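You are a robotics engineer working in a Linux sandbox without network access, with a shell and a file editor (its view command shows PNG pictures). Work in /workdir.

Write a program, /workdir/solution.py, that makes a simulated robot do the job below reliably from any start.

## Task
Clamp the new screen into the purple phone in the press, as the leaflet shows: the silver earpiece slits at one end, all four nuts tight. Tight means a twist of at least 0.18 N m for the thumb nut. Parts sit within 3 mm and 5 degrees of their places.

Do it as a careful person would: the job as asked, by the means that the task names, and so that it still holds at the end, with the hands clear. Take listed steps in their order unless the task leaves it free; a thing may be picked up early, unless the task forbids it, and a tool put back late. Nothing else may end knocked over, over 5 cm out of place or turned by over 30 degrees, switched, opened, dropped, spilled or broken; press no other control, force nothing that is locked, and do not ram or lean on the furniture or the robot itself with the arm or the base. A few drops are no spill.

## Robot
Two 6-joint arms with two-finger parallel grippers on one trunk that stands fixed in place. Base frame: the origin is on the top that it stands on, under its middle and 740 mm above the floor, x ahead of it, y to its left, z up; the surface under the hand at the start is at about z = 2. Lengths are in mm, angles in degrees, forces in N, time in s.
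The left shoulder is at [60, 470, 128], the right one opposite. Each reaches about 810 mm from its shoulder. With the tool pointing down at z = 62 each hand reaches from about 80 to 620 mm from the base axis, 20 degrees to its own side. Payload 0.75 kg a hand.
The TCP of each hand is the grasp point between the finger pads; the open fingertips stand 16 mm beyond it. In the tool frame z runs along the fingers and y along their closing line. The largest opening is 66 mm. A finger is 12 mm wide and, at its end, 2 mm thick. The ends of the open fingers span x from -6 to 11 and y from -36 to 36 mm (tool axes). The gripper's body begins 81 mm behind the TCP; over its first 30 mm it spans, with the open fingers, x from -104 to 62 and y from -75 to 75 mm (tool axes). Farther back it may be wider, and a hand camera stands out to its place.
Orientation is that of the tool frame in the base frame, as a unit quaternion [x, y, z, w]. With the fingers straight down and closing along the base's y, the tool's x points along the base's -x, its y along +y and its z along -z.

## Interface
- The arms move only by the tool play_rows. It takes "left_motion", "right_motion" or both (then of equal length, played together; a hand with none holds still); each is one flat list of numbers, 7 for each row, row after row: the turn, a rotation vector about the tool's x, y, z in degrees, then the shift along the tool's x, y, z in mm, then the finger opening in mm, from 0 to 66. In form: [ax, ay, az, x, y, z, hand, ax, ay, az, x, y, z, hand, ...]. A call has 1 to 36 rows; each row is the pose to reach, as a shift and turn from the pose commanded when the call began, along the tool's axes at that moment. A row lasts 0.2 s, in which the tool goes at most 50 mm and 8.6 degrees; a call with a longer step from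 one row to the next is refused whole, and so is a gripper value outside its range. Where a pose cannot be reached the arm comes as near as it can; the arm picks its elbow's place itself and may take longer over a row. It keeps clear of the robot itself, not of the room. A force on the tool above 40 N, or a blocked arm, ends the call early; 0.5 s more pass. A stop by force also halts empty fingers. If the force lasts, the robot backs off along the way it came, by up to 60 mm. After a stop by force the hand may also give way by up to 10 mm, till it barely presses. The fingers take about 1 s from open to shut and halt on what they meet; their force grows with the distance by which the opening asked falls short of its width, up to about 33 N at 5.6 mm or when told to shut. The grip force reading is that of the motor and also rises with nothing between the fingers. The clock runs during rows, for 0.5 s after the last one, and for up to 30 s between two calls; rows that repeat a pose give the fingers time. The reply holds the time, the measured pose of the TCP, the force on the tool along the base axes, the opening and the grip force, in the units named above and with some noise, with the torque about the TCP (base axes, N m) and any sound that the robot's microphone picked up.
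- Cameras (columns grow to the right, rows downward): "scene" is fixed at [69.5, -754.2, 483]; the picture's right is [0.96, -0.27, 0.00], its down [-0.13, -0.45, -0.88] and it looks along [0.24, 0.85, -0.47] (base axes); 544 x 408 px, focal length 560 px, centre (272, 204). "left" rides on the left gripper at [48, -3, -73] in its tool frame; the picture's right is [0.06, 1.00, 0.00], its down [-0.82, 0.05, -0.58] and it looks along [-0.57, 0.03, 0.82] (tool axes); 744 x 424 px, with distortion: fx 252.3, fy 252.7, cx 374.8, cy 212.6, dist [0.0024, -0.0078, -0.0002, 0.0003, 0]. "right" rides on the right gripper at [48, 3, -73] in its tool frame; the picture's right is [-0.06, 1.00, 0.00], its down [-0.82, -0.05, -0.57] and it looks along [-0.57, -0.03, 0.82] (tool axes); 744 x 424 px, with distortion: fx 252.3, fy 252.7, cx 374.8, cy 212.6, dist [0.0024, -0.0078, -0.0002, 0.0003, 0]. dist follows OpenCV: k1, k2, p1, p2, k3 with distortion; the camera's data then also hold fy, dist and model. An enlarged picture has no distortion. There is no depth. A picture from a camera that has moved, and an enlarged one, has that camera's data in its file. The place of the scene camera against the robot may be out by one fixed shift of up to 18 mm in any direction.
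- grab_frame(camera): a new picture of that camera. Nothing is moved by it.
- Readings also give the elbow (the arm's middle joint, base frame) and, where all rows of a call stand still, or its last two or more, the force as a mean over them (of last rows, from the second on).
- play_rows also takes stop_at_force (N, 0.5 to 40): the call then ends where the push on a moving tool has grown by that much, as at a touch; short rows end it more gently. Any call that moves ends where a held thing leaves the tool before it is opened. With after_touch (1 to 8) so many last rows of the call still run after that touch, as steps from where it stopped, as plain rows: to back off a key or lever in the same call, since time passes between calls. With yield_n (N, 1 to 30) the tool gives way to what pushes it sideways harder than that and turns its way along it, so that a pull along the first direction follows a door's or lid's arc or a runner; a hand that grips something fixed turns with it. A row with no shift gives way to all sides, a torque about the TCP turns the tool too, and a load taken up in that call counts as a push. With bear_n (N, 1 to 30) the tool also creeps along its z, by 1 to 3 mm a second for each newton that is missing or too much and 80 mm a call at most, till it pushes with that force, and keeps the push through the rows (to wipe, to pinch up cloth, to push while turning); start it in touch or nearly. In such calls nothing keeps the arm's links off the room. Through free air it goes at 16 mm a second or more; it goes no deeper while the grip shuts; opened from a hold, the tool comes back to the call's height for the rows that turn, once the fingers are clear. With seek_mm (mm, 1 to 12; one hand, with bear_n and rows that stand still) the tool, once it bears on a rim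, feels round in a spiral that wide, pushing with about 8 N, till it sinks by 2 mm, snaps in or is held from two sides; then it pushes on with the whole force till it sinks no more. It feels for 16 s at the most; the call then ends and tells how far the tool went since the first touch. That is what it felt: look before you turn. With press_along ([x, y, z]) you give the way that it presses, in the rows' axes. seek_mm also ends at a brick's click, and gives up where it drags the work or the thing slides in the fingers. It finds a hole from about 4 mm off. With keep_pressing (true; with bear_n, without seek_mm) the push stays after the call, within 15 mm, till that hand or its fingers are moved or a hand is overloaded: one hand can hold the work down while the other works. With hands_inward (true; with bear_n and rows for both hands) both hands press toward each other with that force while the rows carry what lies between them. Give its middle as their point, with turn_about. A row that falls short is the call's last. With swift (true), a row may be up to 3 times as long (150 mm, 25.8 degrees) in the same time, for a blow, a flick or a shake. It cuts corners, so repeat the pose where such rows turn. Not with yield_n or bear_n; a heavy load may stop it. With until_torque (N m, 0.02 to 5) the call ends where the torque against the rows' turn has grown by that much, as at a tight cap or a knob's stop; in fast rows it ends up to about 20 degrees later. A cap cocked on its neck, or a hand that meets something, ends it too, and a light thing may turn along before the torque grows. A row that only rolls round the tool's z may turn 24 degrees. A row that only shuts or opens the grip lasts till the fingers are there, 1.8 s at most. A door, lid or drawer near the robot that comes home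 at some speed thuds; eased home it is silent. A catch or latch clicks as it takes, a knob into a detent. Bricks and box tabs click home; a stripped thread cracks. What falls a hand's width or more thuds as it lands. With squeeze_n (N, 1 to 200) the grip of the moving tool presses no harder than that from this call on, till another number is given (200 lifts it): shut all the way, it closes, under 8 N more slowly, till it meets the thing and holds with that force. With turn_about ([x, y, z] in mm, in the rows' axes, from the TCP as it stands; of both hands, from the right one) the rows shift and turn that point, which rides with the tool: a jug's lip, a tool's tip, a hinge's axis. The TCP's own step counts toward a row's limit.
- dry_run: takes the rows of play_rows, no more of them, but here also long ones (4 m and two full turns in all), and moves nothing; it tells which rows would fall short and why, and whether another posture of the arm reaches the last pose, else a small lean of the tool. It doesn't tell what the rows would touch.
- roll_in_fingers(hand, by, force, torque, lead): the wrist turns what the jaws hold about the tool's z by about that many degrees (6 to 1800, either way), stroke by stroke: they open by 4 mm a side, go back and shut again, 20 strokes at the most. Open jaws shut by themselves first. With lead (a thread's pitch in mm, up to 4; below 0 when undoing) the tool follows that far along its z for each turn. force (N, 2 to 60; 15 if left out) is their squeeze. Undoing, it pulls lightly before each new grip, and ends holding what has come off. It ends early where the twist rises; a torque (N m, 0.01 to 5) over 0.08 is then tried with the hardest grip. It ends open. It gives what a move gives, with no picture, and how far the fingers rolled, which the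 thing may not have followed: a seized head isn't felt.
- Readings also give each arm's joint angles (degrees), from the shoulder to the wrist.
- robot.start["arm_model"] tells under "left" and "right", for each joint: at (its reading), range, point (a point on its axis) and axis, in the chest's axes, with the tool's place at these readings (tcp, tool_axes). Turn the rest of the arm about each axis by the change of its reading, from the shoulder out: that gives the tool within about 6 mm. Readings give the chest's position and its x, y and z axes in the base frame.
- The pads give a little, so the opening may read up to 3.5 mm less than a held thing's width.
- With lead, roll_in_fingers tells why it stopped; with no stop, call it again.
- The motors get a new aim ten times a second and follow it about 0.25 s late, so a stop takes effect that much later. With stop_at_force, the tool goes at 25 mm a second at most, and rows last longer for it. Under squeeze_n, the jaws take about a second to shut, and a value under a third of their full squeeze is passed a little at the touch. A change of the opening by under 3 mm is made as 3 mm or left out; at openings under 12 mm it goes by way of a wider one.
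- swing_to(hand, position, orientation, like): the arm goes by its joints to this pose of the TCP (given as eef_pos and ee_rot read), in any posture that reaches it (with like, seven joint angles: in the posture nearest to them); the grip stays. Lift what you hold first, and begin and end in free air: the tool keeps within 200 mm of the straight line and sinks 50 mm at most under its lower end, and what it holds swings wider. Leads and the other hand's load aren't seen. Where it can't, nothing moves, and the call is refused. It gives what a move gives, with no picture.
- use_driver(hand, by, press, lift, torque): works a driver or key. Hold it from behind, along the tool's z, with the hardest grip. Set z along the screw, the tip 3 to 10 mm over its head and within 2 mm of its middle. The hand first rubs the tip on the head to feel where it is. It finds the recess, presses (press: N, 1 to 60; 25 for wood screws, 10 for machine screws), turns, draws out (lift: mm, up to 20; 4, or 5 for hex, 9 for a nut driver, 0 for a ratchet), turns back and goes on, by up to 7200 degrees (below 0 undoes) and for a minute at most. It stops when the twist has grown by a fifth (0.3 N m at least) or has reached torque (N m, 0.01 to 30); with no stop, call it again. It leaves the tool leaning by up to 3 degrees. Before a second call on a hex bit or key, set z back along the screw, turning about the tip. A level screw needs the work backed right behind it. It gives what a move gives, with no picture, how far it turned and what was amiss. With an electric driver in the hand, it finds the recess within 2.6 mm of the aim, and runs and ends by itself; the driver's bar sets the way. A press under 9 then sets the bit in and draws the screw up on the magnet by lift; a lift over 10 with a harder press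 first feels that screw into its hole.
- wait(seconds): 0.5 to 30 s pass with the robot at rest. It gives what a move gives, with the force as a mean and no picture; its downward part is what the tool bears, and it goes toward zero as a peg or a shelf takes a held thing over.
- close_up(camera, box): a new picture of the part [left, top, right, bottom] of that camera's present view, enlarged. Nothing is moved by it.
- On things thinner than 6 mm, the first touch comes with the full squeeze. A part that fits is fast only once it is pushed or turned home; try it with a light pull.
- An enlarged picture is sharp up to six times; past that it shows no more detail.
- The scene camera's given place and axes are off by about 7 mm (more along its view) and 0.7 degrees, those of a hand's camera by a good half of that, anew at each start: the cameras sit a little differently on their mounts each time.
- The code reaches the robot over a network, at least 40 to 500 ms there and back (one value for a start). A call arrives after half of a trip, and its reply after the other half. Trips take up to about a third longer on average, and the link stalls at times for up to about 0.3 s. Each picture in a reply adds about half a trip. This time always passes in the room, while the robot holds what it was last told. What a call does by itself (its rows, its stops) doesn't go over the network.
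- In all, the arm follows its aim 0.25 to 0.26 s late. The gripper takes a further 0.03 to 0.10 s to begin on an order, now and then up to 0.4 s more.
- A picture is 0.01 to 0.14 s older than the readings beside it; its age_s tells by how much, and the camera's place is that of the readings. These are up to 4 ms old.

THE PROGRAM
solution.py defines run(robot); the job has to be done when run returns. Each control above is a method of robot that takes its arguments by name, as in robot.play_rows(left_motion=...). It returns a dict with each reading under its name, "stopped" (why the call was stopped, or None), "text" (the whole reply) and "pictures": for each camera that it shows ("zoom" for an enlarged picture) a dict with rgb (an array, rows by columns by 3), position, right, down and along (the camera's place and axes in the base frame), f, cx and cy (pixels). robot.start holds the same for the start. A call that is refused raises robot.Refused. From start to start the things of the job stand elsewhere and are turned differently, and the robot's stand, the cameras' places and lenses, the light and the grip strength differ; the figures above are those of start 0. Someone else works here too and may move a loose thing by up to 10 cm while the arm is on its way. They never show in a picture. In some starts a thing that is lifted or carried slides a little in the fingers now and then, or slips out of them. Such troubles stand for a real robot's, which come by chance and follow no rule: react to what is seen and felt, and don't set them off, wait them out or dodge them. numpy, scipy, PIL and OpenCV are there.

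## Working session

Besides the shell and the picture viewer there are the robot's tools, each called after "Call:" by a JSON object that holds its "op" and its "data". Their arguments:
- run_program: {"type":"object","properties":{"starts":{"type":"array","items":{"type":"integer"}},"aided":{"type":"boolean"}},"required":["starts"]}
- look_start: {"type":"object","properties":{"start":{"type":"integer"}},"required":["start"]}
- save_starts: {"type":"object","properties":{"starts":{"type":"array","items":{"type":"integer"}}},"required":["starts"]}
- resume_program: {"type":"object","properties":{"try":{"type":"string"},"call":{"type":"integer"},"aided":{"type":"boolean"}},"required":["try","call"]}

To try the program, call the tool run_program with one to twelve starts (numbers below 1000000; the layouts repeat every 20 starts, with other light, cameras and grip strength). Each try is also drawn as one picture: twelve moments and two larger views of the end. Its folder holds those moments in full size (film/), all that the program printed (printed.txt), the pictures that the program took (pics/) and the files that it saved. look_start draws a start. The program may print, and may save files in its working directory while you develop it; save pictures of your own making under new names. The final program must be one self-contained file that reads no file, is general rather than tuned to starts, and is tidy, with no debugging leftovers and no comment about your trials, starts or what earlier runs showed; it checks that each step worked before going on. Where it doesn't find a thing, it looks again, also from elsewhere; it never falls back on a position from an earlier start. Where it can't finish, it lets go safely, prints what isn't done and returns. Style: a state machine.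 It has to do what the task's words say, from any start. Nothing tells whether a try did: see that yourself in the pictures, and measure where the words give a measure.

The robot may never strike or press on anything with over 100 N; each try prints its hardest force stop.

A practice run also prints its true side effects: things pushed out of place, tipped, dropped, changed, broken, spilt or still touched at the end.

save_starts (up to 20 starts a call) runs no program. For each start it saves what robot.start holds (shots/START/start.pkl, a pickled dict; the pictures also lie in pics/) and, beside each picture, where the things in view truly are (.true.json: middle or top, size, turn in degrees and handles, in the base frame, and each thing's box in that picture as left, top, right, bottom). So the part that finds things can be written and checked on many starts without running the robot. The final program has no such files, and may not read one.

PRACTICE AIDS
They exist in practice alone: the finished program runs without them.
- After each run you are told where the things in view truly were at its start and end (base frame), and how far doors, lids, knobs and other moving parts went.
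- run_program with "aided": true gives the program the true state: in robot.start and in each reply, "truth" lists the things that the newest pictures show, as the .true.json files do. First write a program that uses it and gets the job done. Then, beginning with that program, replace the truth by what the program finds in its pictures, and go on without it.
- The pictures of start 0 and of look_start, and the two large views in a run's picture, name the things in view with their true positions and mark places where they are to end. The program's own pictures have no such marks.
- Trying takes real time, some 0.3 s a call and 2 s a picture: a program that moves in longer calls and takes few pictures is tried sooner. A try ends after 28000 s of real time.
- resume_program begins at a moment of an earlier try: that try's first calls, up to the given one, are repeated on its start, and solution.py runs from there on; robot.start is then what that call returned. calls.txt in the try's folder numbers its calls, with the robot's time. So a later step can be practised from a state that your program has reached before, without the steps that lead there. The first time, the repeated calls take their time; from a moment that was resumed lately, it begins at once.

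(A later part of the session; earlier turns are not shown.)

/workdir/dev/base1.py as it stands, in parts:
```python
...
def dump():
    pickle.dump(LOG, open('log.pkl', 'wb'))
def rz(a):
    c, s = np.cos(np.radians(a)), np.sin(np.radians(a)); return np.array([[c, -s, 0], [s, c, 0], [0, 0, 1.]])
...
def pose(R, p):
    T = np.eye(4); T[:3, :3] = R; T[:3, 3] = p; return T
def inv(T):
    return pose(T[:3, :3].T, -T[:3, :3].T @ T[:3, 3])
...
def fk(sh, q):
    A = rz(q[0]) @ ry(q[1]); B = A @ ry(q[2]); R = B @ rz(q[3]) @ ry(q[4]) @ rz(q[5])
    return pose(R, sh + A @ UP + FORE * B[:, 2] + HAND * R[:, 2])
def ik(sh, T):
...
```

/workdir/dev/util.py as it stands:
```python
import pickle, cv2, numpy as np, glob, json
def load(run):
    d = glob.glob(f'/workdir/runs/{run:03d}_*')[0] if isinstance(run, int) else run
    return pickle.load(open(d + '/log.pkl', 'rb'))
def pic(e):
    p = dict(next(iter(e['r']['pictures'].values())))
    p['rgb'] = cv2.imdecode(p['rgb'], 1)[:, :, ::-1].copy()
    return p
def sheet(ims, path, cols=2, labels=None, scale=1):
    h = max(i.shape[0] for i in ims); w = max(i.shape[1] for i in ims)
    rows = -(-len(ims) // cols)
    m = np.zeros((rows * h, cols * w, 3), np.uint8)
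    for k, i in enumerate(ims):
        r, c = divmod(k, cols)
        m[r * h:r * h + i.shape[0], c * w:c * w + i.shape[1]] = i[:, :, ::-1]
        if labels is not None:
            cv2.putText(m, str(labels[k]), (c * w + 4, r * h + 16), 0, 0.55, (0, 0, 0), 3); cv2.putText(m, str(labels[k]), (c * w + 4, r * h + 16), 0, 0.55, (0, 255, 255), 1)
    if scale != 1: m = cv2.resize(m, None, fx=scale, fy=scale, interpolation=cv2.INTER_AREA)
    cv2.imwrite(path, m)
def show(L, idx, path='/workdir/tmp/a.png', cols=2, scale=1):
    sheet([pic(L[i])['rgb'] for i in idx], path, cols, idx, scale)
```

```bash
cd /workdir; head -90 runs/006_start0/printed.txt | cut -c1-220; cd dev; cat > t_db.py <<'EOF'
from util import *
from base1 import *
L=load(6)
def campose(p): return pose(np.c_[p['right'],p['down'],p['along']],p['position'])
def orth(T): return pose(Rot.from_matrix(T[:3,:3]).as_matrix(),T[:3,3])
Ms=[]
for i,e in enumerate(L):
    if e['name']=='grab_frame' and 'left_ee_rot' in L[i-1]['r']:
        r=L[i-1]['r']; T=pose(Rot.from_quat(r['left_ee_rot']).as_matrix(),r['left_eef_pos'])
        Ms.append(inv(T)@orth(campose(e['r']['pictures']['left'])))
M=pose(Rot.from_matrix([m[:3,:3] for m in Ms]).mean().as_matrix(),np.mean([m[:3,3] for m in Ms],0))
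print(M.round(4).tolist())
sh=np.array([60,470,128.])
for i,e in enumerate(L):
    if e['name']=='play_rows': qc=e['tag']['qs'][-1]
    if e['name']=='swing_to': qc=ik(sh,e['tag']['T'])
    if e['name']=='grab_frame' and e['tag']=='db':
        q=ik(sh,orth(campose(e['r']['pictures']['left']))@inv(M))
        r=L[i-1]['r']
        T=fk(sh,q); J=np.array([np.r_[(fk(sh,q+d)[:3,3]-T[:3,3])/1000,Rot.from_matrix(fk(sh,q+d)[:3,:3]@T[:3,:3].T).as_rotvec()]/np.radians(1e-3) for d in np.eye(6)*1e-3])
        tau=J@np.r_[r.get('left_mean force',r['left_force']),r['left_wrist_torque']]
        print(q,qc-q,tau)
EOF
python3 t_db.py
```

```text
swing [-0.3  -1.07 -0.05  0.12 -0.08 -0.08] 1.8 3.023689031600952 4.1, 3.7, 1.9]
right_wrist_torque: [-0.04, 0.02, -0.12]
right_grip_width: 66.0
right_grasp_force: 0.1
right_joint angles: [35.6, -11.2, 0.0, 105.0, -0.1, 87.4, 35.3]
right_elbow: [59.9, -470.0, 434.0]
chest position: [-0.0, -0.1, 128.0]
chest axes: [[1.0, 0.0, 0.0], [0.0, 1.0, 0.0], [0.0, 0.0, 1.0]]
swing [-0.2  -0.39 -0.11  0.16 -0.06  0.29] 3.3 2.1802725791931152 3.8, 4.5, 1.5]
right_wrist_torque: [-0.05, 0.04, -0.06]
right_grip_width: 66.0
right_grasp_force: 0.0
right_joint angles: [35.6, -11.3, 0.0, 105.1, -0.1, 87.4, 35.3]
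right_elbow: [59.9, -470.0, 434.0]
chest position: [-0.0, -0.1, 128.0]
chest axes: [[1.0, 0.0, 0.0], [0.0, 1.0, 0.0], [0.0, 0.0, 1.0]]
swing [-0.2  -0.4  -0.15  0.16 -0.01  0.29] 4.1 1.3257231712341309 3.6, 4.3, 1.8]
right_wrist_torque: [-0.11, 0.03, -0.09]
right_grip_width: 66.0
right_grasp_force: 0.1
right_joint angles: [35.6, -11.3, 0.0, 105.2, -0.1, 87.4, 35.3]
right_elbow: [59.9, -470.0, 434.0]
chest position: [-0.0, -0.1, 128.0]
chest axes: [[1.0, 0.0, 0.0], [0.0, 1.0, 0.0], [0.0, 0.0, 1.0]]
left db q [-62.42  20.98  81.6    2.    79.72  12.55] cmd-read [ 0.41 -0.43 -0.88 -0.    0.01  0.44] F [-4.8, 7.4, -1.3] [('t', 5.2)] 1.6
left db q [-66.1   18.28  86.89  -1.79  75.85   8.99] cmd-read [ 0.08 -1.73 -0.17 -0.21 -0.12 -0.  ] F [4.2, -8.9, 0.2] [('t', 6.4)] 1.5
left db q [-62.22  20.68  81.69   1.9   79.88  12.61] cmd-read [ 0.21 -0.13 -0.97  0.1  -0.15  0.38] F [-5.1, 8.2, -1.3] [('t', 7.6)] 1.8
left db q [-62.22  20.83  81.68   1.58  79.34  12.67] cmd-read [-0.29 -0.78 -0.21 -0.08 -0.11 -0.18] F [0.8, -0.3, 0.5] [('t', 8.7)] 1.8
left db q [-62.85  20.75  81.99   1.25  79.23  12.11] cmd-read [-0.16 -1.2   0.23 -0.25 -0.5  -0.12] F [2.7, -4.9, 1.6] [('t', 9.9)] 1.7
left db q [-63.54  20.85  82.78   0.86  78.57  11.32] cmd-read [ 0.02 -1.8   0.18 -0.36 -0.33  0.16] F [4.8, -8.4, -0.8] [('t', 11.1)] 1.6
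left db q [-63.96  20.31  83.74   0.42  77.94  10.99] cmd-read [-0.05 -1.76 -0.03 -0.42 -0.21  0.  ] F [4.5, -8.1, 0.7] [('t', 12.2)] 1.8
left db q [-64.28  19.65  84.75  -0.43  77.18  10.87] cmd-read [-0.23 -1.6  -0.29 -0.07  0.05 -0.38] F [3.7, -7.8, -0.7] [('t', 13.4)] 1.7
left db q [-64.76  19.05  85.68  -0.86  76.65  10.34] cmd-read [-0.25 -1.5  -0.46 -0.14  0.09 -0.35] F [3.8, -8.3, 0.0] [('t', 14.5)] 1.7
left db q [-65.24  18.62  86.56  -1.4   75.92   9.91] cmd-read [-0.27 -1.57 -0.59 -0.1   0.31 -0.42] F [3.9, -8.5, 0.1] [('t', 15.7)] 1.4
left db q [-65.83  18.13  87.21  -1.73  75.58   8.93] cmd-read [-0.18 -1.58 -0.49 -0.27  0.15  0.06] F [4.7, -8.1, 0.3] [('t', 16.8)] 1.8
left db q [-65.76  18.01  86.96  -1.72  75.96   9.31] cmd-read [ 0.25 -0.96 -0.99  0.22  0.27  0.18] F [-1.0, -0.1, -1.3] [('t', 18.0)] 1.7
left db q [-65.35  18.08  86.25  -1.29  76.57   9.76] cmd-read [ 0.34 -0.53 -1.03  0.29  0.17  0.23] F [-3.5, 5.9, -1.5] [('t', 19.1)] 1.9
left db q [-64.83  18.5   85.63  -0.91  77.09  10.27] cmd-read [ 0.32 -0.45 -1.16  0.41  0.15  0.22] F [-4.1, 7.2, -2.2] [('t', 20.3)] 1.8
left db q [-64.41  19.05  84.75  -0.22  77.38  10.53] cmd-read [ 0.4  -0.5  -1.03  0.22  0.35  0.46] F [-3.3, 7.2, -1.9] [('t', 21.5)] 1.7
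left db q [-63.83  19.64  83.86   0.27  78.03  11.16] cmd-read [ 0.32 -0.59 -0.9   0.23  0.2   0.33] F [-4.0, 7.4, -2.6] [('t', 22.6)] 1.3
left db q [-63.25  20.14  83.     0.71  78.86  11.65] cmd-read [ 0.24 -0.59 -0.78  0.29 -0.12  0.34] F [-4.6, 6.9, -1.5] [('t', 23.8)] 1.5
left db q [-62.98  20.3   82.71   1.4   78.91  12.26] cmd-read [ 0.47 -0.25 -1.24  0.1   0.32  0.23] F [-4.1, 7.9, -2.5] [('t', 24.9)] 1.6
left db q [-62.27  20.77  81.84   1.7   79.54  12.92] cmd-read [ 0.26 -0.22 -1.13  0.3   0.19  0.07] F [-4.6, 7.3, -2.1] [('t', 26.1)] 1.8
left None q [-40.85  15.15 103.32   0.27  63.23  49.03] cmd-read [ 0.46 -1.67  0.18 -0.27 -0.21  0.59] F [5.0, -5.7, -2.2] [('t', 36.5)] 3.2
left None q [-40.82  15.6  103.38   0.19  63.31  49.09] cmd-read [-0.03 -0.45 -0.05  0.08 -0.08 -0.06] F [-0.7, -0.1, 1.8] [('t', 37.3)] 1.4
left None q [-40.63  15.15 103.76  -0.14  63.25 -29.89] cmd-read [ 0.25 -1.67 -0.26  0.14 -0.24 -0.49] F [2.0, -2.3, -3.0] [('t', 41.1)] 5.8
left None q [-40.63  15.4  103.85  -0.18  63.17 -29.97] cmd-read [-0.01 -0.25 -0.09  0.05  0.09  0.09] F [0.4, 0.3, 3.1] [('t', 41.9)] 1.6
left None q [ -40.6    14.88  103.91   -0.12   62.95 -100.04] cmd-read [ 0.22 -1.4  -0.41  0.12  0.07 -0.34] F [3.5, -3.5, -1.5] [('t', 45.4)] 4.2
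left None q [ -40.66   15.06  104.27   -0.07   62.88 -100.12] cmd-read [ 0.06 -0.18 -0.36 -0.05  0.06  0.08] F [0.1, -0.7, 2.7] [('t', 46.2)] 1.1
left None q [-48.33   3.4  119.26  -0.01  58.42  11.01] cmd-read [-0.39 -1.2  -0.19  0.01  0.3   0.28] F [4.6, -4.7, -1.7] [('t', 51.1)] 7.7
left None q [-48.25   3.88 119.26  -0.13  58.63  11.15] cmd-read [-0.08 -0.48  0.    0.13 -0.21 -0.15] F [-1.1, 0.6, 1.2] [('t', 51.9)] 1.0
left None q [-26.49  -1.   118.72  -0.09  64.28  69.39] cmd-read [-0.07 -1.32 -0.64  0.09 -0.04  0.05] F [0.2, -1.0, -3.9] [('t', 54.4)] 3.5
left None q [-26.49  -0.94 118.76  -0.04  64.28  69.53] cmd-read [-0.   -0.06 -0.04 -0.05 -0.01 -0.14] F [-0.8, -0.2, 2.9] [('t', 55.2)] 1.3
left None q [-26.51  -1.33 118.85  -0.05  63.87 -26.03] cmd-read [-0.05 -0.98 -0.77  0.05  0.37 -0.53] F [2.6, -2.0, -1.1] [('t', 59.3)] 5.0
left None q [-26.5   -1.26 119.04  -0.11  63.7  -26.1 ] cmd-read [-0.02 -0.07 -0.2   0.06  0.17  0.07] F [-0.8, 0.5, 1.7] [('t', 60.1)] 1.1
left None q [ -26.48   -1.05  118.9    -0.19   64.2  -109.98] cmd-read [-0.09 -1.26 -0.82  0.19  0.04 -0.58] F [1.3, 0.5, -4.1] [('t', 64.0)] 5.3
left None q [ -26.49   -0.8   118.94   -0.22   64.15 -110.07] cmd-read [ 0.01 -0.26 -0.04  0.03  0.05  0.08] F [-0.4, 0.1, 1.4] [('t', 64.8)] 1.0
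left None q [-48.5  -11.65 135.67   0.12  57.16   0.46] cmd-read [-0.16 -0.97  0.09 -0.12 -0.3   0.88] F [3.8, -4.1, -0.9] [('t', 69.8)] 6.6
left None q [-48.5  -11.69 135.73   0.12  57.14   0.46] cmd-read [-0.16 -0.93  0.03 -0.12 -0.28  0.88] F [4.1, -3.8, 0.1] [('t', 70.8)] 1.7
left None q [-48.52 -11.82 135.98   0.07  57.13   0.62] cmd-read [ 0.02  0.13 -0.25  0.05  0.01 -0.16] F [0.8, 0.4, 1.0] [('t', 71.6)] 1.4
left None q [-48.57 -11.78 135.98   0.03  56.7  -48.36] cmd-read [-0.09 -0.83 -0.22 -0.03  0.16 -0.3 ] F [3.4, -2.3, -0.3] [('t', 74.5)] 4.3
left None q [-48.52 -11.65 136.01   0.02  56.7  -48.3 ] cmd-read [-0.05 -0.13 -0.04  0.01  0.   -0.06] F [0.3, -0.8, 3.5] [('t', 75.3)] 1.4
left None q [-49.37  25.18  80.91  -0.1   75.2  -49.34] cmd-read [-0.28 -0.21 -1.4   0.1   0.31 -0.31] F [-5.3, 7.5, -0.9] [('t', 77.8)] 3.9
left None q [-49.37  25.64  81.15  -0.15  75.15 -49.33] cmd-read [ 0.   -0.46 -0.24  0.05  0.05 -0.01] F [0.6, -0.8, 3.2] [('t', 78.6)] 1.7
left None q [-49.35  25.74  80.42  -0.05  75.44  37.9 ] cmd-read [-0.3  -0.76 -0.91  0.05  0.07  0.45] F [-3.8, 5.6, -1.4] [('t', 82.5)] 5.8
left None q [-49.41  26.25  80.42   0.13  75.53  37.88] cmd-read [ 0.05 -0.51  0.01 -0.18 -0.09  0.02] F [0.3, 0.0, 2.8] [('t', 83.3)] 1.4
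left None q [-47.78  51.68  39.94  -0.07  89.61  -1.99] cmd-read [ 0.37 -0.17 -1.77  0.07  0.7  -0.42] F [-10.9, 11.2, -1.6] [('t', 86.0)] 3.7
left None q [-47.75  52.77  39.52  -0.14  89.91  -1.96] cmd-read [-0.03 -1.09  0.42  0.07 -0.31 -0.03] F [1.9, -1.9, 2.4] [('t', 86.8)] 1.4
left None q [-35.53  -5.18 122.75  -0.01  63.74   4.61] cmd-read [ 0.22 -1.31  0.07  0.01 -0.06  0.08] F [4.7, -4.1, -0.8] [('t', 89.5)] 3.6
left None q [-35.52  -5.19 122.79  -0.01  63.71   4.61] cmd-read [ 0.21 -1.29  0.03  0.01 -0.04  0.08] F [4.7, -4.6, -0.3] [('t', 90.5)] 1.5
left None q [-35.52  -5.23 122.85  -0.    63.69   4.73] cmd-read [ 0.2  -1.25 -0.04  0.   -0.01 -0.04] F [2.8, -4.7, -0.1] [('t', 92.2)] 1.7
left None q [-35.51  -5.26 122.88  -0.    63.68   4.73] cmd-read [ 0.2  -1.23 -0.07  0.   -0.01 -0.04] F [3.7, -4.0, -0.2] [('t', 93.8)] 1.8
left None q [-35.48  -5.39 123.07  -0.02  63.27   4.77] cmd-read [ 0.17 -1.1  -0.25  0.02  0.4  -0.08] F [5.2, -3.2, -0.8] [('t', 95.3)] 1.8
[[0.0593, -0.8174, -0.5729, 47.9939], [0.9982, 0.0491, 0.0332, -3.3943], [0.001, -0.5739, 0.8189, -72.9], [0.0, 0.0, 0.0, 1.0]]
[-63.81  18.96  83.86  -0.18  77.72  10.74] [-0.2  -0.41 -0.14  0.18  0.01  0.25] [-0.34 -0.88 -0.62 -0.23  0.04 -0.08]
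[-62.42  20.85  81.75   1.94  79.58  12.5 ] [ 0.41 -0.3  -1.03  0.06  0.15  0.49] [-0.23  0.54  2.61 -0.27  1.66 -0.08]
[-66.08  18.28  86.92  -1.91  75.79   9.  ] [ 0.07 -1.73 -0.2  -0.09 -0.06 -0.01] [ 0.07 -0.11 -2.7   0.12 -1.86  0.09]
[-62.22  20.76  81.57   1.82  79.95  12.7 ] [ 0.2  -0.21 -0.85  0.18 -0.22  0.28] [-0.12  0.55  2.84 -0.29  1.85 -0.13]
[-62.26  20.79  81.77   1.48  79.25  12.61] [-0.25 -0.74 -0.3   0.02 -0.02 -0.12] [ 0.15 -0.34 -0.43  0.2  -0.24  0.1 ]
[-62.86  20.78  81.94   1.19  79.31  12.04] [-0.15 -1.23  0.28 -0.19 -0.57 -0.05] [-0.04 -0.7  -1.89  0.11 -1.05  0.09]
[-63.53  20.82  82.79   0.83  78.56  11.37] [ 0.02 -1.77  0.18 -0.33 -0.33  0.12] [ 0.12  0.34 -2.29  0.18 -1.85  0.1 ]
[-63.95  20.29  83.77   0.34  77.93  11.07] [-0.06 -1.74 -0.05 -0.34 -0.19 -0.08] [ 0.09 -0.37 -2.67  0.18 -1.79  0.11]
[-64.29  19.72  84.68  -0.47  77.23  10.82] [-0.22 -1.67 -0.22 -0.03  0.01 -0.33] [-0.1   0.32 -2.05  0.04 -1.61  0.09]
[-64.75  19.09  85.63  -0.98  76.68  10.36] [-0.26 -1.54 -0.41 -0.02  0.05 -0.37] [-0.1  -0.03 -2.44  0.06 -1.74  0.08]
[-65.28  18.66  86.47  -1.4   75.97   9.87] [-0.23 -1.61 -0.51 -0.1   0.27 -0.38] [-0.07 -0.08 -2.54  0.09 -1.78  0.11]
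[-65.83  18.11  87.23  -1.8   75.51   8.94] [-0.19 -1.56 -0.51 -0.2   0.22  0.05] [ 0.37 -0.15 -2.59  0.26 -1.77  0.11]
[-65.77  18.11  86.76  -1.69  76.03   9.36] [ 0.26 -1.06 -0.8   0.19  0.2   0.13] [-0.37  0.67  0.56 -0.25  0.16 -0.05]
[-65.35  18.05  86.29  -1.31  76.52   9.78] [ 0.34 -0.5  -1.07  0.31  0.21  0.21] [-0.25  0.65  2.24 -0.19  1.3  -0.1 ]
[-64.82  18.53  85.54  -0.97  77.1   10.29] [ 0.31 -0.48 -1.07  0.47  0.13  0.2 ] [-0.22  0.96  2.82 -0.18  1.58 -0.09]
[-64.42  18.98  84.84  -0.28  77.34  10.56] [ 0.41 -0.43 -1.13  0.28  0.4   0.43] [ 0.18  0.87  2.67 -0.07  1.55 -0.13]
[-63.86  19.67  83.83   0.26  78.02  11.06] [ 0.35 -0.62 -0.87  0.24  0.22  0.43] [-0.06  1.12  2.92 -0.17  1.57 -0.08]
[-63.28  20.14  82.98   0.73  78.84  11.57] [ 0.27 -0.59 -0.76  0.27 -0.11  0.42] [-0.36  0.63  2.54 -0.26  1.54 -0.07]
[-62.98  20.37  82.6    1.4   78.95  12.27] [ 0.47 -0.32 -1.13  0.1   0.28  0.22] [ 0.11  1.05  2.97 -0.12  1.64 -0.1 ]
[-62.28  20.78  81.76   1.67  79.58  12.89] [ 0.27 -0.23 -1.05  0.33  0.15  0.1 ] [-0.17  0.91  2.81 -0.21  1.63 -0.08]
[-62.26  20.81  81.66   1.67  79.6   12.89] [ 0.25 -0.26 -0.95  0.33  0.13  0.09] [-0.16  0.55  2.49 -0.21  1.57 -0.11]
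[-62.25  20.88  81.58   1.7   79.58  12.9 ] [ 0.24 -0.33 -0.86  0.3   0.15  0.09] [-0.09  0.45  2.11 -0.18  1.32 -0.09]
[-62.23  20.91  81.52   1.7   79.58  12.91] [ 0.21 -0.36 -0.8   0.3   0.15  0.08] [-0.04  0.41  1.79 -0.15  1.12 -0.08]
```

```bash
cd /workdir/dev; python3 -c "
from util import *
L=load(6)
z=[i for i,e in enumerate(L) if e['name']=='close_up']
print([(i,L[i]['tag']) for i in z])
show(L,z[:8])
show(L,[z[8],z[9],z[11],z[12],z[13],z[14]-0,z[15],z[16]],'/workdir/tmp/b.png')
"
```

```text
[(51, 'stop'), (55, 'stop'), (59, 'stop'), (63, 'stop'), (67, 'phone'), (71, 'phone'), (75, 'phone'), (80, 'spacer'), (84, 'spacer'), (88, 'red'), (92, 'red'), (96, 'nut'), (100, 'fingers'), (103, 'fingers'), (106, 'fingers'), (109, 'fingers')]Traceback (most recent call last):
  File "<string>", line 7, in <module>
    show(L,[z[8],z[9],z[11],z[12],z[13],z[14]-0,z[15],z[16]],'/workdir/tmp/b.png')
                                                      ~^^^^
IndexError: list index out of range
```

View /workdir/tmp/a.png

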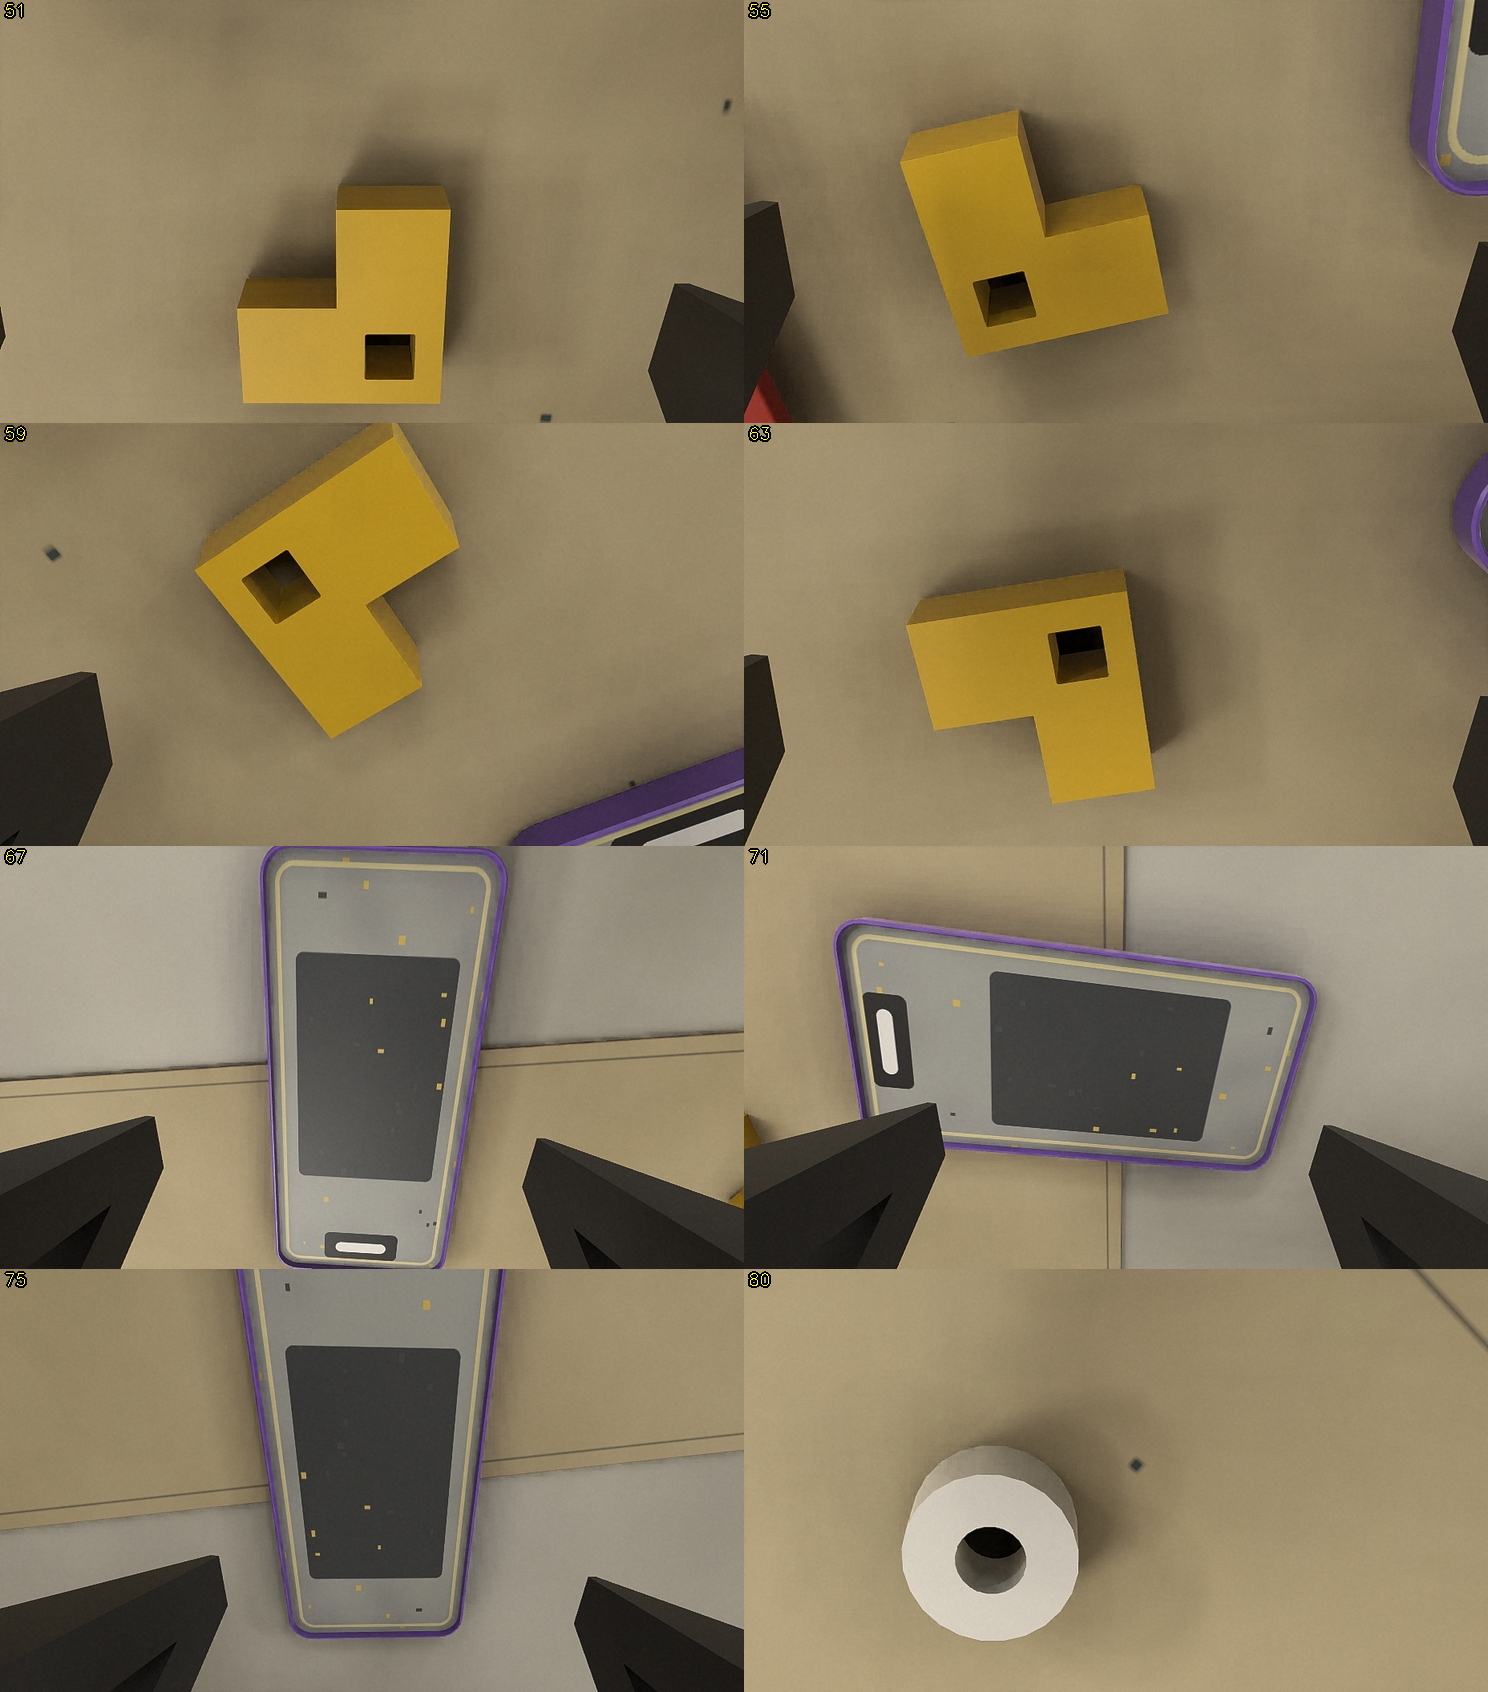

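View /workdir/tmp/b.png

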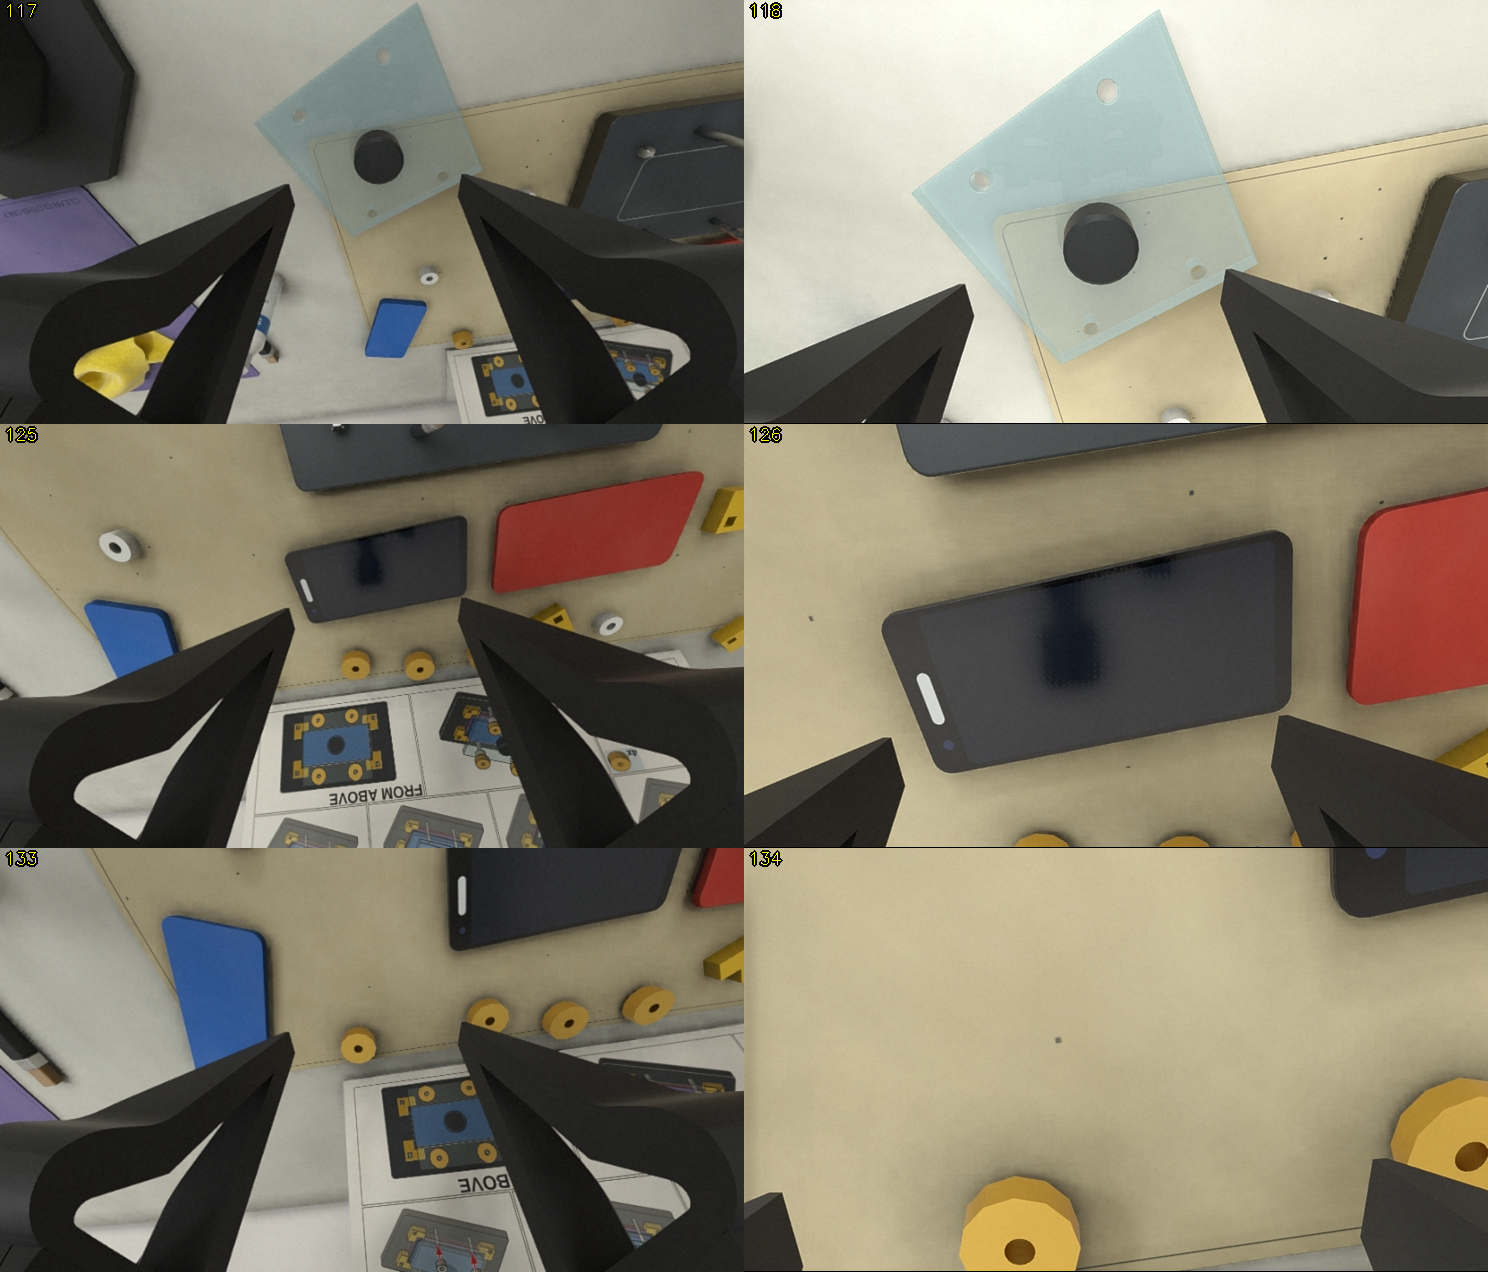

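```bash
cd /workdir/dev; cat > fitdev.py <<'EOF'
from util import *
from base1 import pose, inv, rz, ry, rx, fk, ik, down
from scipy.spatial.transform import Rotation as Rot
from scipy.optimize import least_squares
np.set_printoptions(precision=2, suppress=True, linewidth=200)
def se3(x): return pose(Rot.from_rotvec(x[:3]).as_matrix(), x[3:])
def log3(T): return np.r_[Rot.from_matrix(T[:3,:3]).as_rotvec(degrees=True), T[:3,3]]
def ap(T, P): return P @ T[:3,:3].T + T[:3,3]
class View:
    def __init__(s, p):
        s.rgb = p['rgb']; s.f, s.cx, s.cy = p['f'], p['cx'], p['cy']; s.fy = p.get('fy', p['f']); s.dist = p.get('dist')
        s.T = pose(Rot.from_matrix(np.c_[p['right'], p['down'], p['along']]).as_matrix(), p['position'])
        s.im = cv2.GaussianBlur(s.rgb.astype(np.float32), (0, 0), 0.6)
        s.h, s.w = s.rgb.shape[:2]
    def proj(s, P, off=(0,0)):
        z = np.maximum(P[:, 2], 1e-3); x, y = P[:, 0] / z, P[:, 1] / z
        if s.dist is not None:
            k1, k2, p1, p2, k3 = s.dist; r2 = np.minimum(x * x + y * y, 4); g = 1 + k1 * r2 + k2 * r2 ** 2 + k3 * r2 ** 3
            x, y = x * g + 2 * p1 * x * y + p2 * (r2 + 2 * x * x), y * g + p1 * (r2 + 2 * y * y) + 2 * p2 * x * y
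        return np.c_[s.f * x + s.cx + off[0], s.fy * y + s.cy + off[1]]
    def plane(s, uv, z, T=None):
        T = s.T if T is None else T
        uv = np.atleast_2d(uv); d = np.c_[(uv[:, 0] - s.cx) / s.f, (uv[:, 1] - s.cy) / s.fy, np.ones(len(uv))] @ T[:3, :3].T
        return T[:3, 3] + d * ((z - T[2, 3]) / d[:, 2])[:, None]
    def measure(s, uv, n, R, kind, W):
        # kind 0: signed step (inside minus outside of feature W), 1: ridge, 2: unsigned
        k = np.arange(-R - 3, R + 4, dtype=np.float32); t = np.c_[-n[:, 1], n[:, 0]]
        prof = 0
        for o in (-1.5, 0, 1.5):
            g = (uv + o * t)[:, None, :] + n[:, None, :] * k[None, :, None]
            prof = prof + cv2.remap(s.im, g[..., 0].astype(np.float32), g[..., 1].astype(np.float32), cv2.INTER_LINEAR, borderMode=cv2.BORDER_REPLICATE) / 3
        f = (prof * W[:, None, :]).sum(2)
        step = f[:, 1:-3] - f[:, 3:-1]; ridge = 2 * f[:, 2:-2] - f[:, :-4] - f[:, 4:]
        mag = np.linalg.norm(prof[:, 1:-3] - prof[:, 3:-1], axis=2)
        r = np.where((kind == 0)[:, None], step, np.where((kind == 1)[:, None], ridge, mag))
        kk = k[2:-2]
        j = np.argmax((r * np.exp(-0.5 * (kk / (0.8 * R)) ** 2))[:, 1:-1] * ((r[:, 1:-1] >= r[:, :-2]) & (r[:, 1:-1] >= r[:, 2:])), 1) + 1
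        i = np.arange(len(uv)); a, b, c = r[i, j - 1], r[i, j], r[i, j + 1]
        d = kk[j] + np.clip(0.5 * (a - c) / np.minimum(a - 2 * b + c, -1e-6), -1, 1)
        return d, b
def rrect(L, W, r, z, n=(24, 12, 4)):
    P, N = [], []
    for sx, sy, a0 in ((1, 1, 0), (-1, 1, 90), (-1, -1, 180), (1, -1, 270)):
        for a in np.radians(a0 + (np.arange(n[2]) + .5) * 90 / max(n[2],1)):
            P.append([sx * (L / 2 - r) + r * np.cos(a), sy * (W / 2 - r) + r * np.sin(a), z]); N.append([np.cos(a), np.sin(a), 0])
    for s in (1, -1):
        for u in (np.arange(n[0]) + .5) / n[0] * 2 - 1: P.append([u * (L / 2 - r), s * W / 2, z]); N.append([0, s, 0])
        for u in (np.arange(n[1]) + .5) / n[1] * 2 - 1: P.append([s * L / 2, u * (W / 2 - r), z]); N.append([s, 0, 0])
    return np.array(P, float), np.array(N, float)
def circ(r, z, n=24, c=(0, 0)):
    a = (np.arange(n) + .5) * 2 * np.pi / n; N = np.c_[np.cos(a), np.sin(a), 0 * a]
    return N * r + [c[0], c[1], z], N
def poly(V, z, n=8):
    V = np.array(V, float); P, N = [], []
    for a, b in zip(V, np.roll(V, -1, 0)):
        t = (b - a) / np.linalg.norm(b - a)
        for u in np.linspace(.12, .88, n): P.append([*(a + u * (b - a)), z]); N.append([t[1], -t[0], 0])
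    return np.array(P), np.array(N)
LUM = np.array([.33, .34, .33])
def E(PN, kind, W=LUM, vis=None, T=None, name=''):
    P, N = PN
    T = np.cross([0, 0, 1.], N) if T is None else T
    return dict(P=P, N=N, T=T, kind=np.full(len(P), kind), W=np.tile(W, (len(P), 1)), vis=np.ones(len(P), bool) if vis is None else vis, name=np.array([name] * len(P)))
def cat(es): return {k: np.concatenate([e[k] for e in es]) for k in es[0]}
def facing(PN, c): return ((c - PN[0]) * PN[1]).sum(1) / np.linalg.norm(c - PN[0], axis=1)
def sides(r, z0, z1, ctr, c, n=6):
    d = c[:2] - ctr; D = np.linalg.norm(d); a = np.arctan2(d[1], d[0]); b = np.arccos(min(r / D, 1)); P, N = [], []
    for s in (1, -1):
        nn = np.array([np.cos(a + s * b), np.sin(a + s * b), 0])
        for z in np.linspace(z0, z1, n): P.append(nn * r + [ctr[0], ctr[1], z]); N.append(nn)
    return np.array(P), np.array(N)
def observe(v, X, e, R, thr=8, mask=None):
    Pc = ap(X, e['P']); uv = v.proj(Pc); t = v.proj(ap(X, e['P'] + 0.05 * e['T'])) - uv
    t /= np.linalg.norm(t, axis=1)[:, None] + 1e-12; n = np.c_[t[:, 1], -t[:, 0]]
    n *= np.sign((n * (v.proj(ap(X, e['P'] + 0.05 * e['N'])) - uv)).sum(1))[:, None]
    ok = e['vis'] & (Pc[:, 2] > 5) & (uv > 4).all(1) & (uv[:, 0] < v.w - 5) & (uv[:, 1] < v.h - 5) & (np.abs(Pc[:,0]) < 1.7*Pc[:,2]) & (np.abs(Pc[:,1]) < 1.0*Pc[:,2])
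    if mask is not None: ok &= ~mask(v, uv, Pc)
    d, s = v.measure(np.clip(uv,-1e4,1e4), n, R, e['kind'], e['W'])
    ok &= s > thr
    return dict(ok=ok, uv=uv + n * d[:, None], n=n, pred=uv, d=d, s=s)
def bundle(groups, model, par, free, Rs=(12, 6, 4, 3), mask=None, thr=8, verbose=True):
    # groups: list of [X, [views]]
    par = dict(par)
    for R in Rs:
        obs = [[observe(v, X, model(par, inv(X)[:3, 3]), R, thr, mask) for v in vs] for X, vs in groups]
        x = np.zeros(6 * len(groups) + len(free))
        def res_g(gi, xg, xp):
            p = dict(par)
            for k, d in zip(free, xp): p[k] = par.get(k,0) + d
            X = groups[gi][0] @ se3(xg); e = model(p, inv(groups[gi][0])[:3, 3]); out = []
            for v, o in zip(groups[gi][1], obs[gi]):
                off = (p.get('zu',0),p.get('zv',0)) if v.dist is None else (p.get('fu',0),p.get('fv',0))
                out.append(((v.proj(ap(X, e['P'][o['ok']]),off) - o['uv'][o['ok']]) * o['n'][o['ok']]).sum(1))
            return np.concatenate(out)
        G = len(groups)
        for it in range(6):
            H = np.eye(len(x)) * 1e-4; b = np.zeros(len(x)); allr = []
            for gi in range(G):
                xg, xp = x[6 * gi:6 * gi + 6], x[6 * G:]; r = res_g(gi, xg, xp); allr.append(r)
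                J = np.array([(res_g(gi, xg + d[:6], xp + d[6:]) - r) / 1e-5 for d in np.eye(6 + len(free)) * 1e-5]).T
                c = max(R / 3 / (1 + it), 0.35); w = 1 / (1 + (r / c) ** 2) ** 2
                idx = np.r_[6 * gi:6 * gi + 6, 6 * G:len(x)]
                H[np.ix_(idx, idx)] += J.T @ (w[:, None] * J); b[idx] += J.T @ (w * r)
            x -= np.linalg.solve(H, b)
        for gi in range(G): groups[gi][0] = groups[gi][0] @ se3(x[6 * gi:6 * gi + 6])
        for k, d in zip(free, x[6 * G:]): par[k] = par.get(k,0) + d
        r = np.concatenate(allr)
        if verbose: print(R, len(r), 'med', np.median(np.abs(r)).round(3), 'inl', (np.abs(r) < 1).mean().round(2), {k: round(float(par[k]), 3) for k in free})
    return par
def draw(v, X, e, R=3, mask=None, thr=8):
    o = observe(v, X, e, R, thr, mask); im = v.rgb.copy()
    for u, ok, d, vis in zip(o['pred'], o['ok'], o['d'], e['vis']):
        if vis and np.abs(u).max() < 5000: cv2.circle(im, tuple(int(a) for a in np.round(u * 16)), 20, (0, 255, 0) if ok and abs(d) < 1 else (255, 0, 255) if ok else (0, 120, 255), -1, cv2.LINE_AA, 4)
    return im
def groups_of(L, tag):
    G = []
    for i, e in enumerate(L):
        if e['r']['pictures'] and e['tag'] == tag:
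            if e['name'] == 'grab_frame': G.append([])
            v = View(pic(e)); v.i = i; v.cam = e['kw']['camera']; G[-1].append(v)
    return G
EOF
cat > t_press0.py <<'EOF'
from fitdev import *
L=load(5)
v=View(pic(L[20]))
for uv,z in [((266,8),14),((440,20),14),((293,320),14),((409,321),14),((230,372),14),((462,372),14),((276,336),24),((424,339),24),((167,115),60),((515,132),60),((472,325),60),((235,110),14),((470,122),14),((447,268),14)]:
    print(uv,v.plane(np.array(uv),z))
v=View(pic(L[3])); cv2.imwrite('../tmp/a.png',cv2.resize(v.rgb[:,:,::-1],None,fx=2,fy=2))
EOF
python3 t_press0.py
```

```text
(266, 8) [[204.99  81.8   14.  ]]
(440, 20) [[270.02  83.16  14.  ]]
(293, 320) [[204.96 -64.41  14.  ]]
(409, 321) [[275.44 -60.36  14.  ]]
(230, 372) [[ 159.34 -112.11   14.  ]]
(462, 372) [[ 316.85 -101.63   14.  ]]
(276, 336) [[196.65 -69.21  24.  ]]
(424, 339) [[284.35 -65.59  24.  ]]
(167, 115) [[182.97  50.16  60.  ]]
(515, 132) [[292.71  53.33  60.  ]]
(472, 325) [[296.39 -25.53  60.  ]]
(235, 110) [[188.13  47.13  14.  ]]
(470, 122) [[288.88  49.9   14.  ]]
(447, 268) [[291.96 -22.24  14.  ]]
```

View /workdir/tmp/a.png

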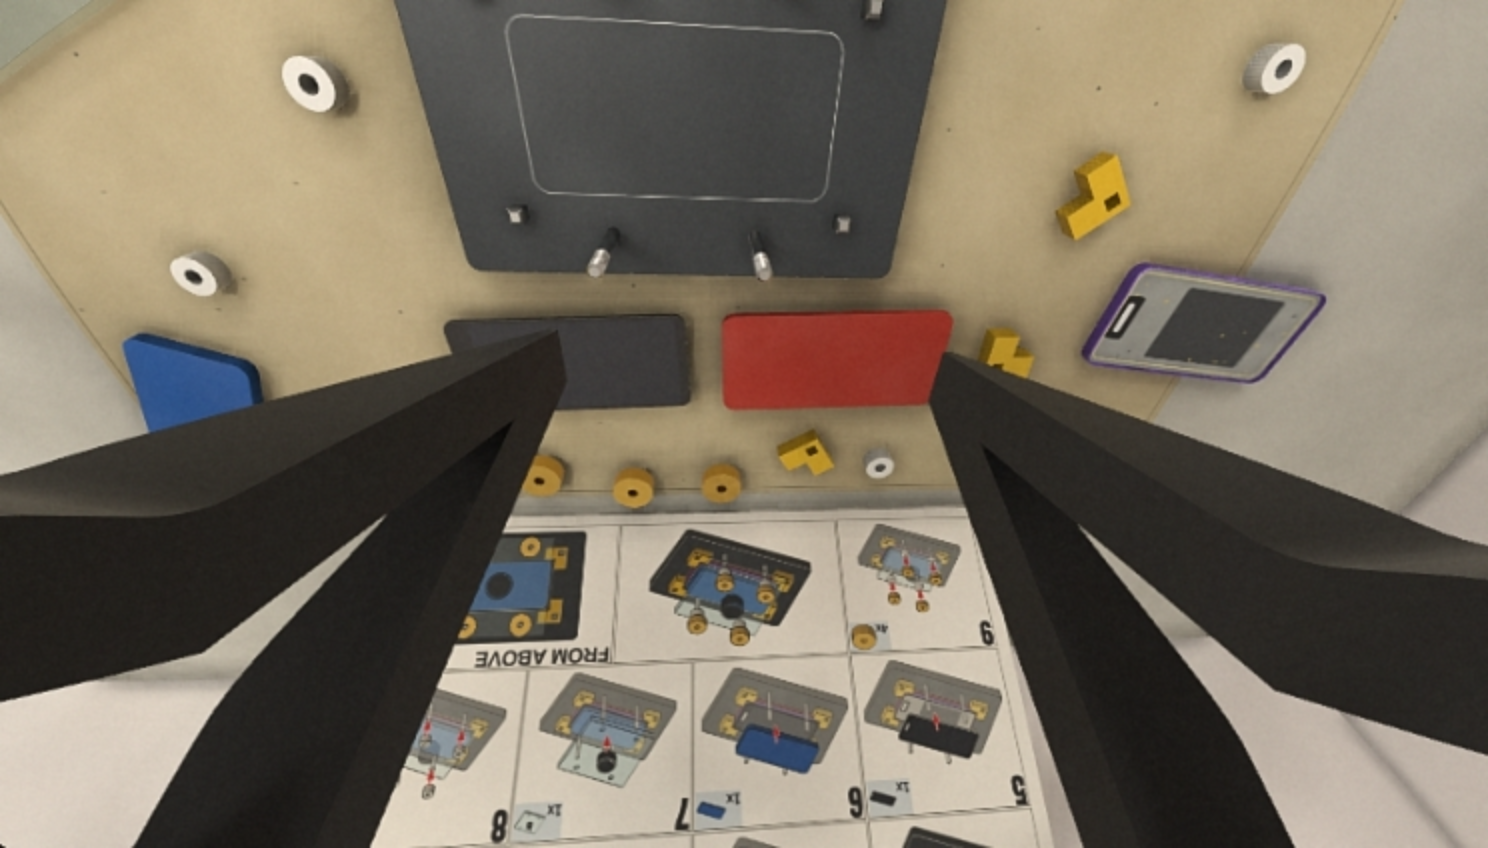

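```bash
cd /workdir/dev; cat > t_press1.py <<'EOF'
from fitdev import *
L=load(5)
G=groups_of(L,'press')
def m0(p,c): return cat([E(rrect(p['Lo'],p['Wo'],p['ro'],0),1)])
par=dict(Lo=127,Wo=61,ro=7)
W0=pose(rz(92),[240,20,14])
groups=[]
def finger(v,uv,Pc):
    f=np.c_[(uv[:,0]-v.cx)/v.f*252.3+374.8,(uv[:,1]-v.cy)/v.f*252.3+212.6]
    m=np.zeros((424,744),np.uint8)
    if v.cam=='left':
        cv2.fillPoly(m,[np.array([[0,232],[282,160],[290,190],[190,424],[0,424]]),np.array([[744,268],[468,170],[458,200],[535,424],[744,424]])],1)
    else:
        cv2.fillPoly(m,[np.array([[0,268],[292,178],[300,205],[232,424],[0,424]]),np.array([[744,238],[458,168],[452,195],[565,424],[744,424]])],1)
    return m[np.clip(f[:,1].astype(int),0,423),np.clip(f[:,0].astype(int),0,743)]>0
if __name__=='__main__':
  ims=[]
  for vs in G:
    best=None
    for dx in (-12,0,12):
      for dy in (-12,0,12):
        g=[[inv(vs[0].T)@W0@pose(np.eye(3),[dx,dy,0]),vs[:1]]]
        try: bundle(g,m0,par,[],Rs=(30,20,10,5),mask=finger,verbose=False)
        except Exception as e: continue
        o=observe(vs[0],g[0][0],m0(par,None),3,8,finger); sc=(o['ok']&(abs(o['d'])<1.2)).sum()
        if best is None or sc>best[0]: best=(sc,g[0][0])
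    print(vs[0].i,best[0],log3(vs[0].T@best[1]))
    groups.append([best[1],vs]); ims.append(draw(vs[0],best[1],m0(par,None),3,finger))
  sheet(ims,'../tmp/a.png')
  par=bundle(groups,m0,par,['Wo','ro'],mask=finger)
  pickle.dump(([g[0] for g in groups],par),open('../tmp/press1.pkl','wb'))
  for X,vs in groups: print(log3(vs[0].T@X))
EOF
time python3 t_press1.py
```

```text
3 88 [ -0.23   6.3   90.6  238.19  12.21  30.76]
11 65 [ -2.74   5.51  90.87 239.13  17.43  32.18]
19 81 [ -2.97   4.91  91.35 239.42  18.57  30.48]
27 69 [ -0.33   6.09  91.21 239.18  18.3   30.53]
35 79 [ -2.91   3.73  91.55 240.12  17.91  31.41]
43 61 [ -1.41   4.49  91.46 240.17  17.17  31.07]
51 88 [ -2.72   3.45  91.46 240.35  16.45  32.21]
59 64 [ -1.46   4.45  91.69 241.88  18.    31.61]
12 2364 med 0.153 inl 1.0 {'Wo': 60.367, 'ro': 7.059}
6 2372 med 0.106 inl 1.0 {'Wo': 60.36, 'ro': 7.04}
4 2373 med 0.104 inl 1.0 {'Wo': 60.357, 'ro': 7.037}
3 2373 med 0.102 inl 1.0 {'Wo': 60.354, 'ro': 7.038}
[ -1.77   4.16  90.7  238.08  12.44  31.93]
[ -1.84   3.82  91.4  239.45  16.86  32.69]
[ -1.95   4.56  91.36 239.72  18.39  31.73]
[ -2.14   4.21  91.32 238.92  18.19  31.26]
[ -1.59   5.07  91.49 240.5   17.72  32.18]
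[ -1.38   4.53  91.48 240.34  16.36  32.82]
[ -1.24   4.72  91.39 240.53  16.37  32.63]
[ -1.45   4.46  91.71 242.02  17.18  33.42]
real	0m5.709s
user	0m5.342s
sys	0m0.396s
```

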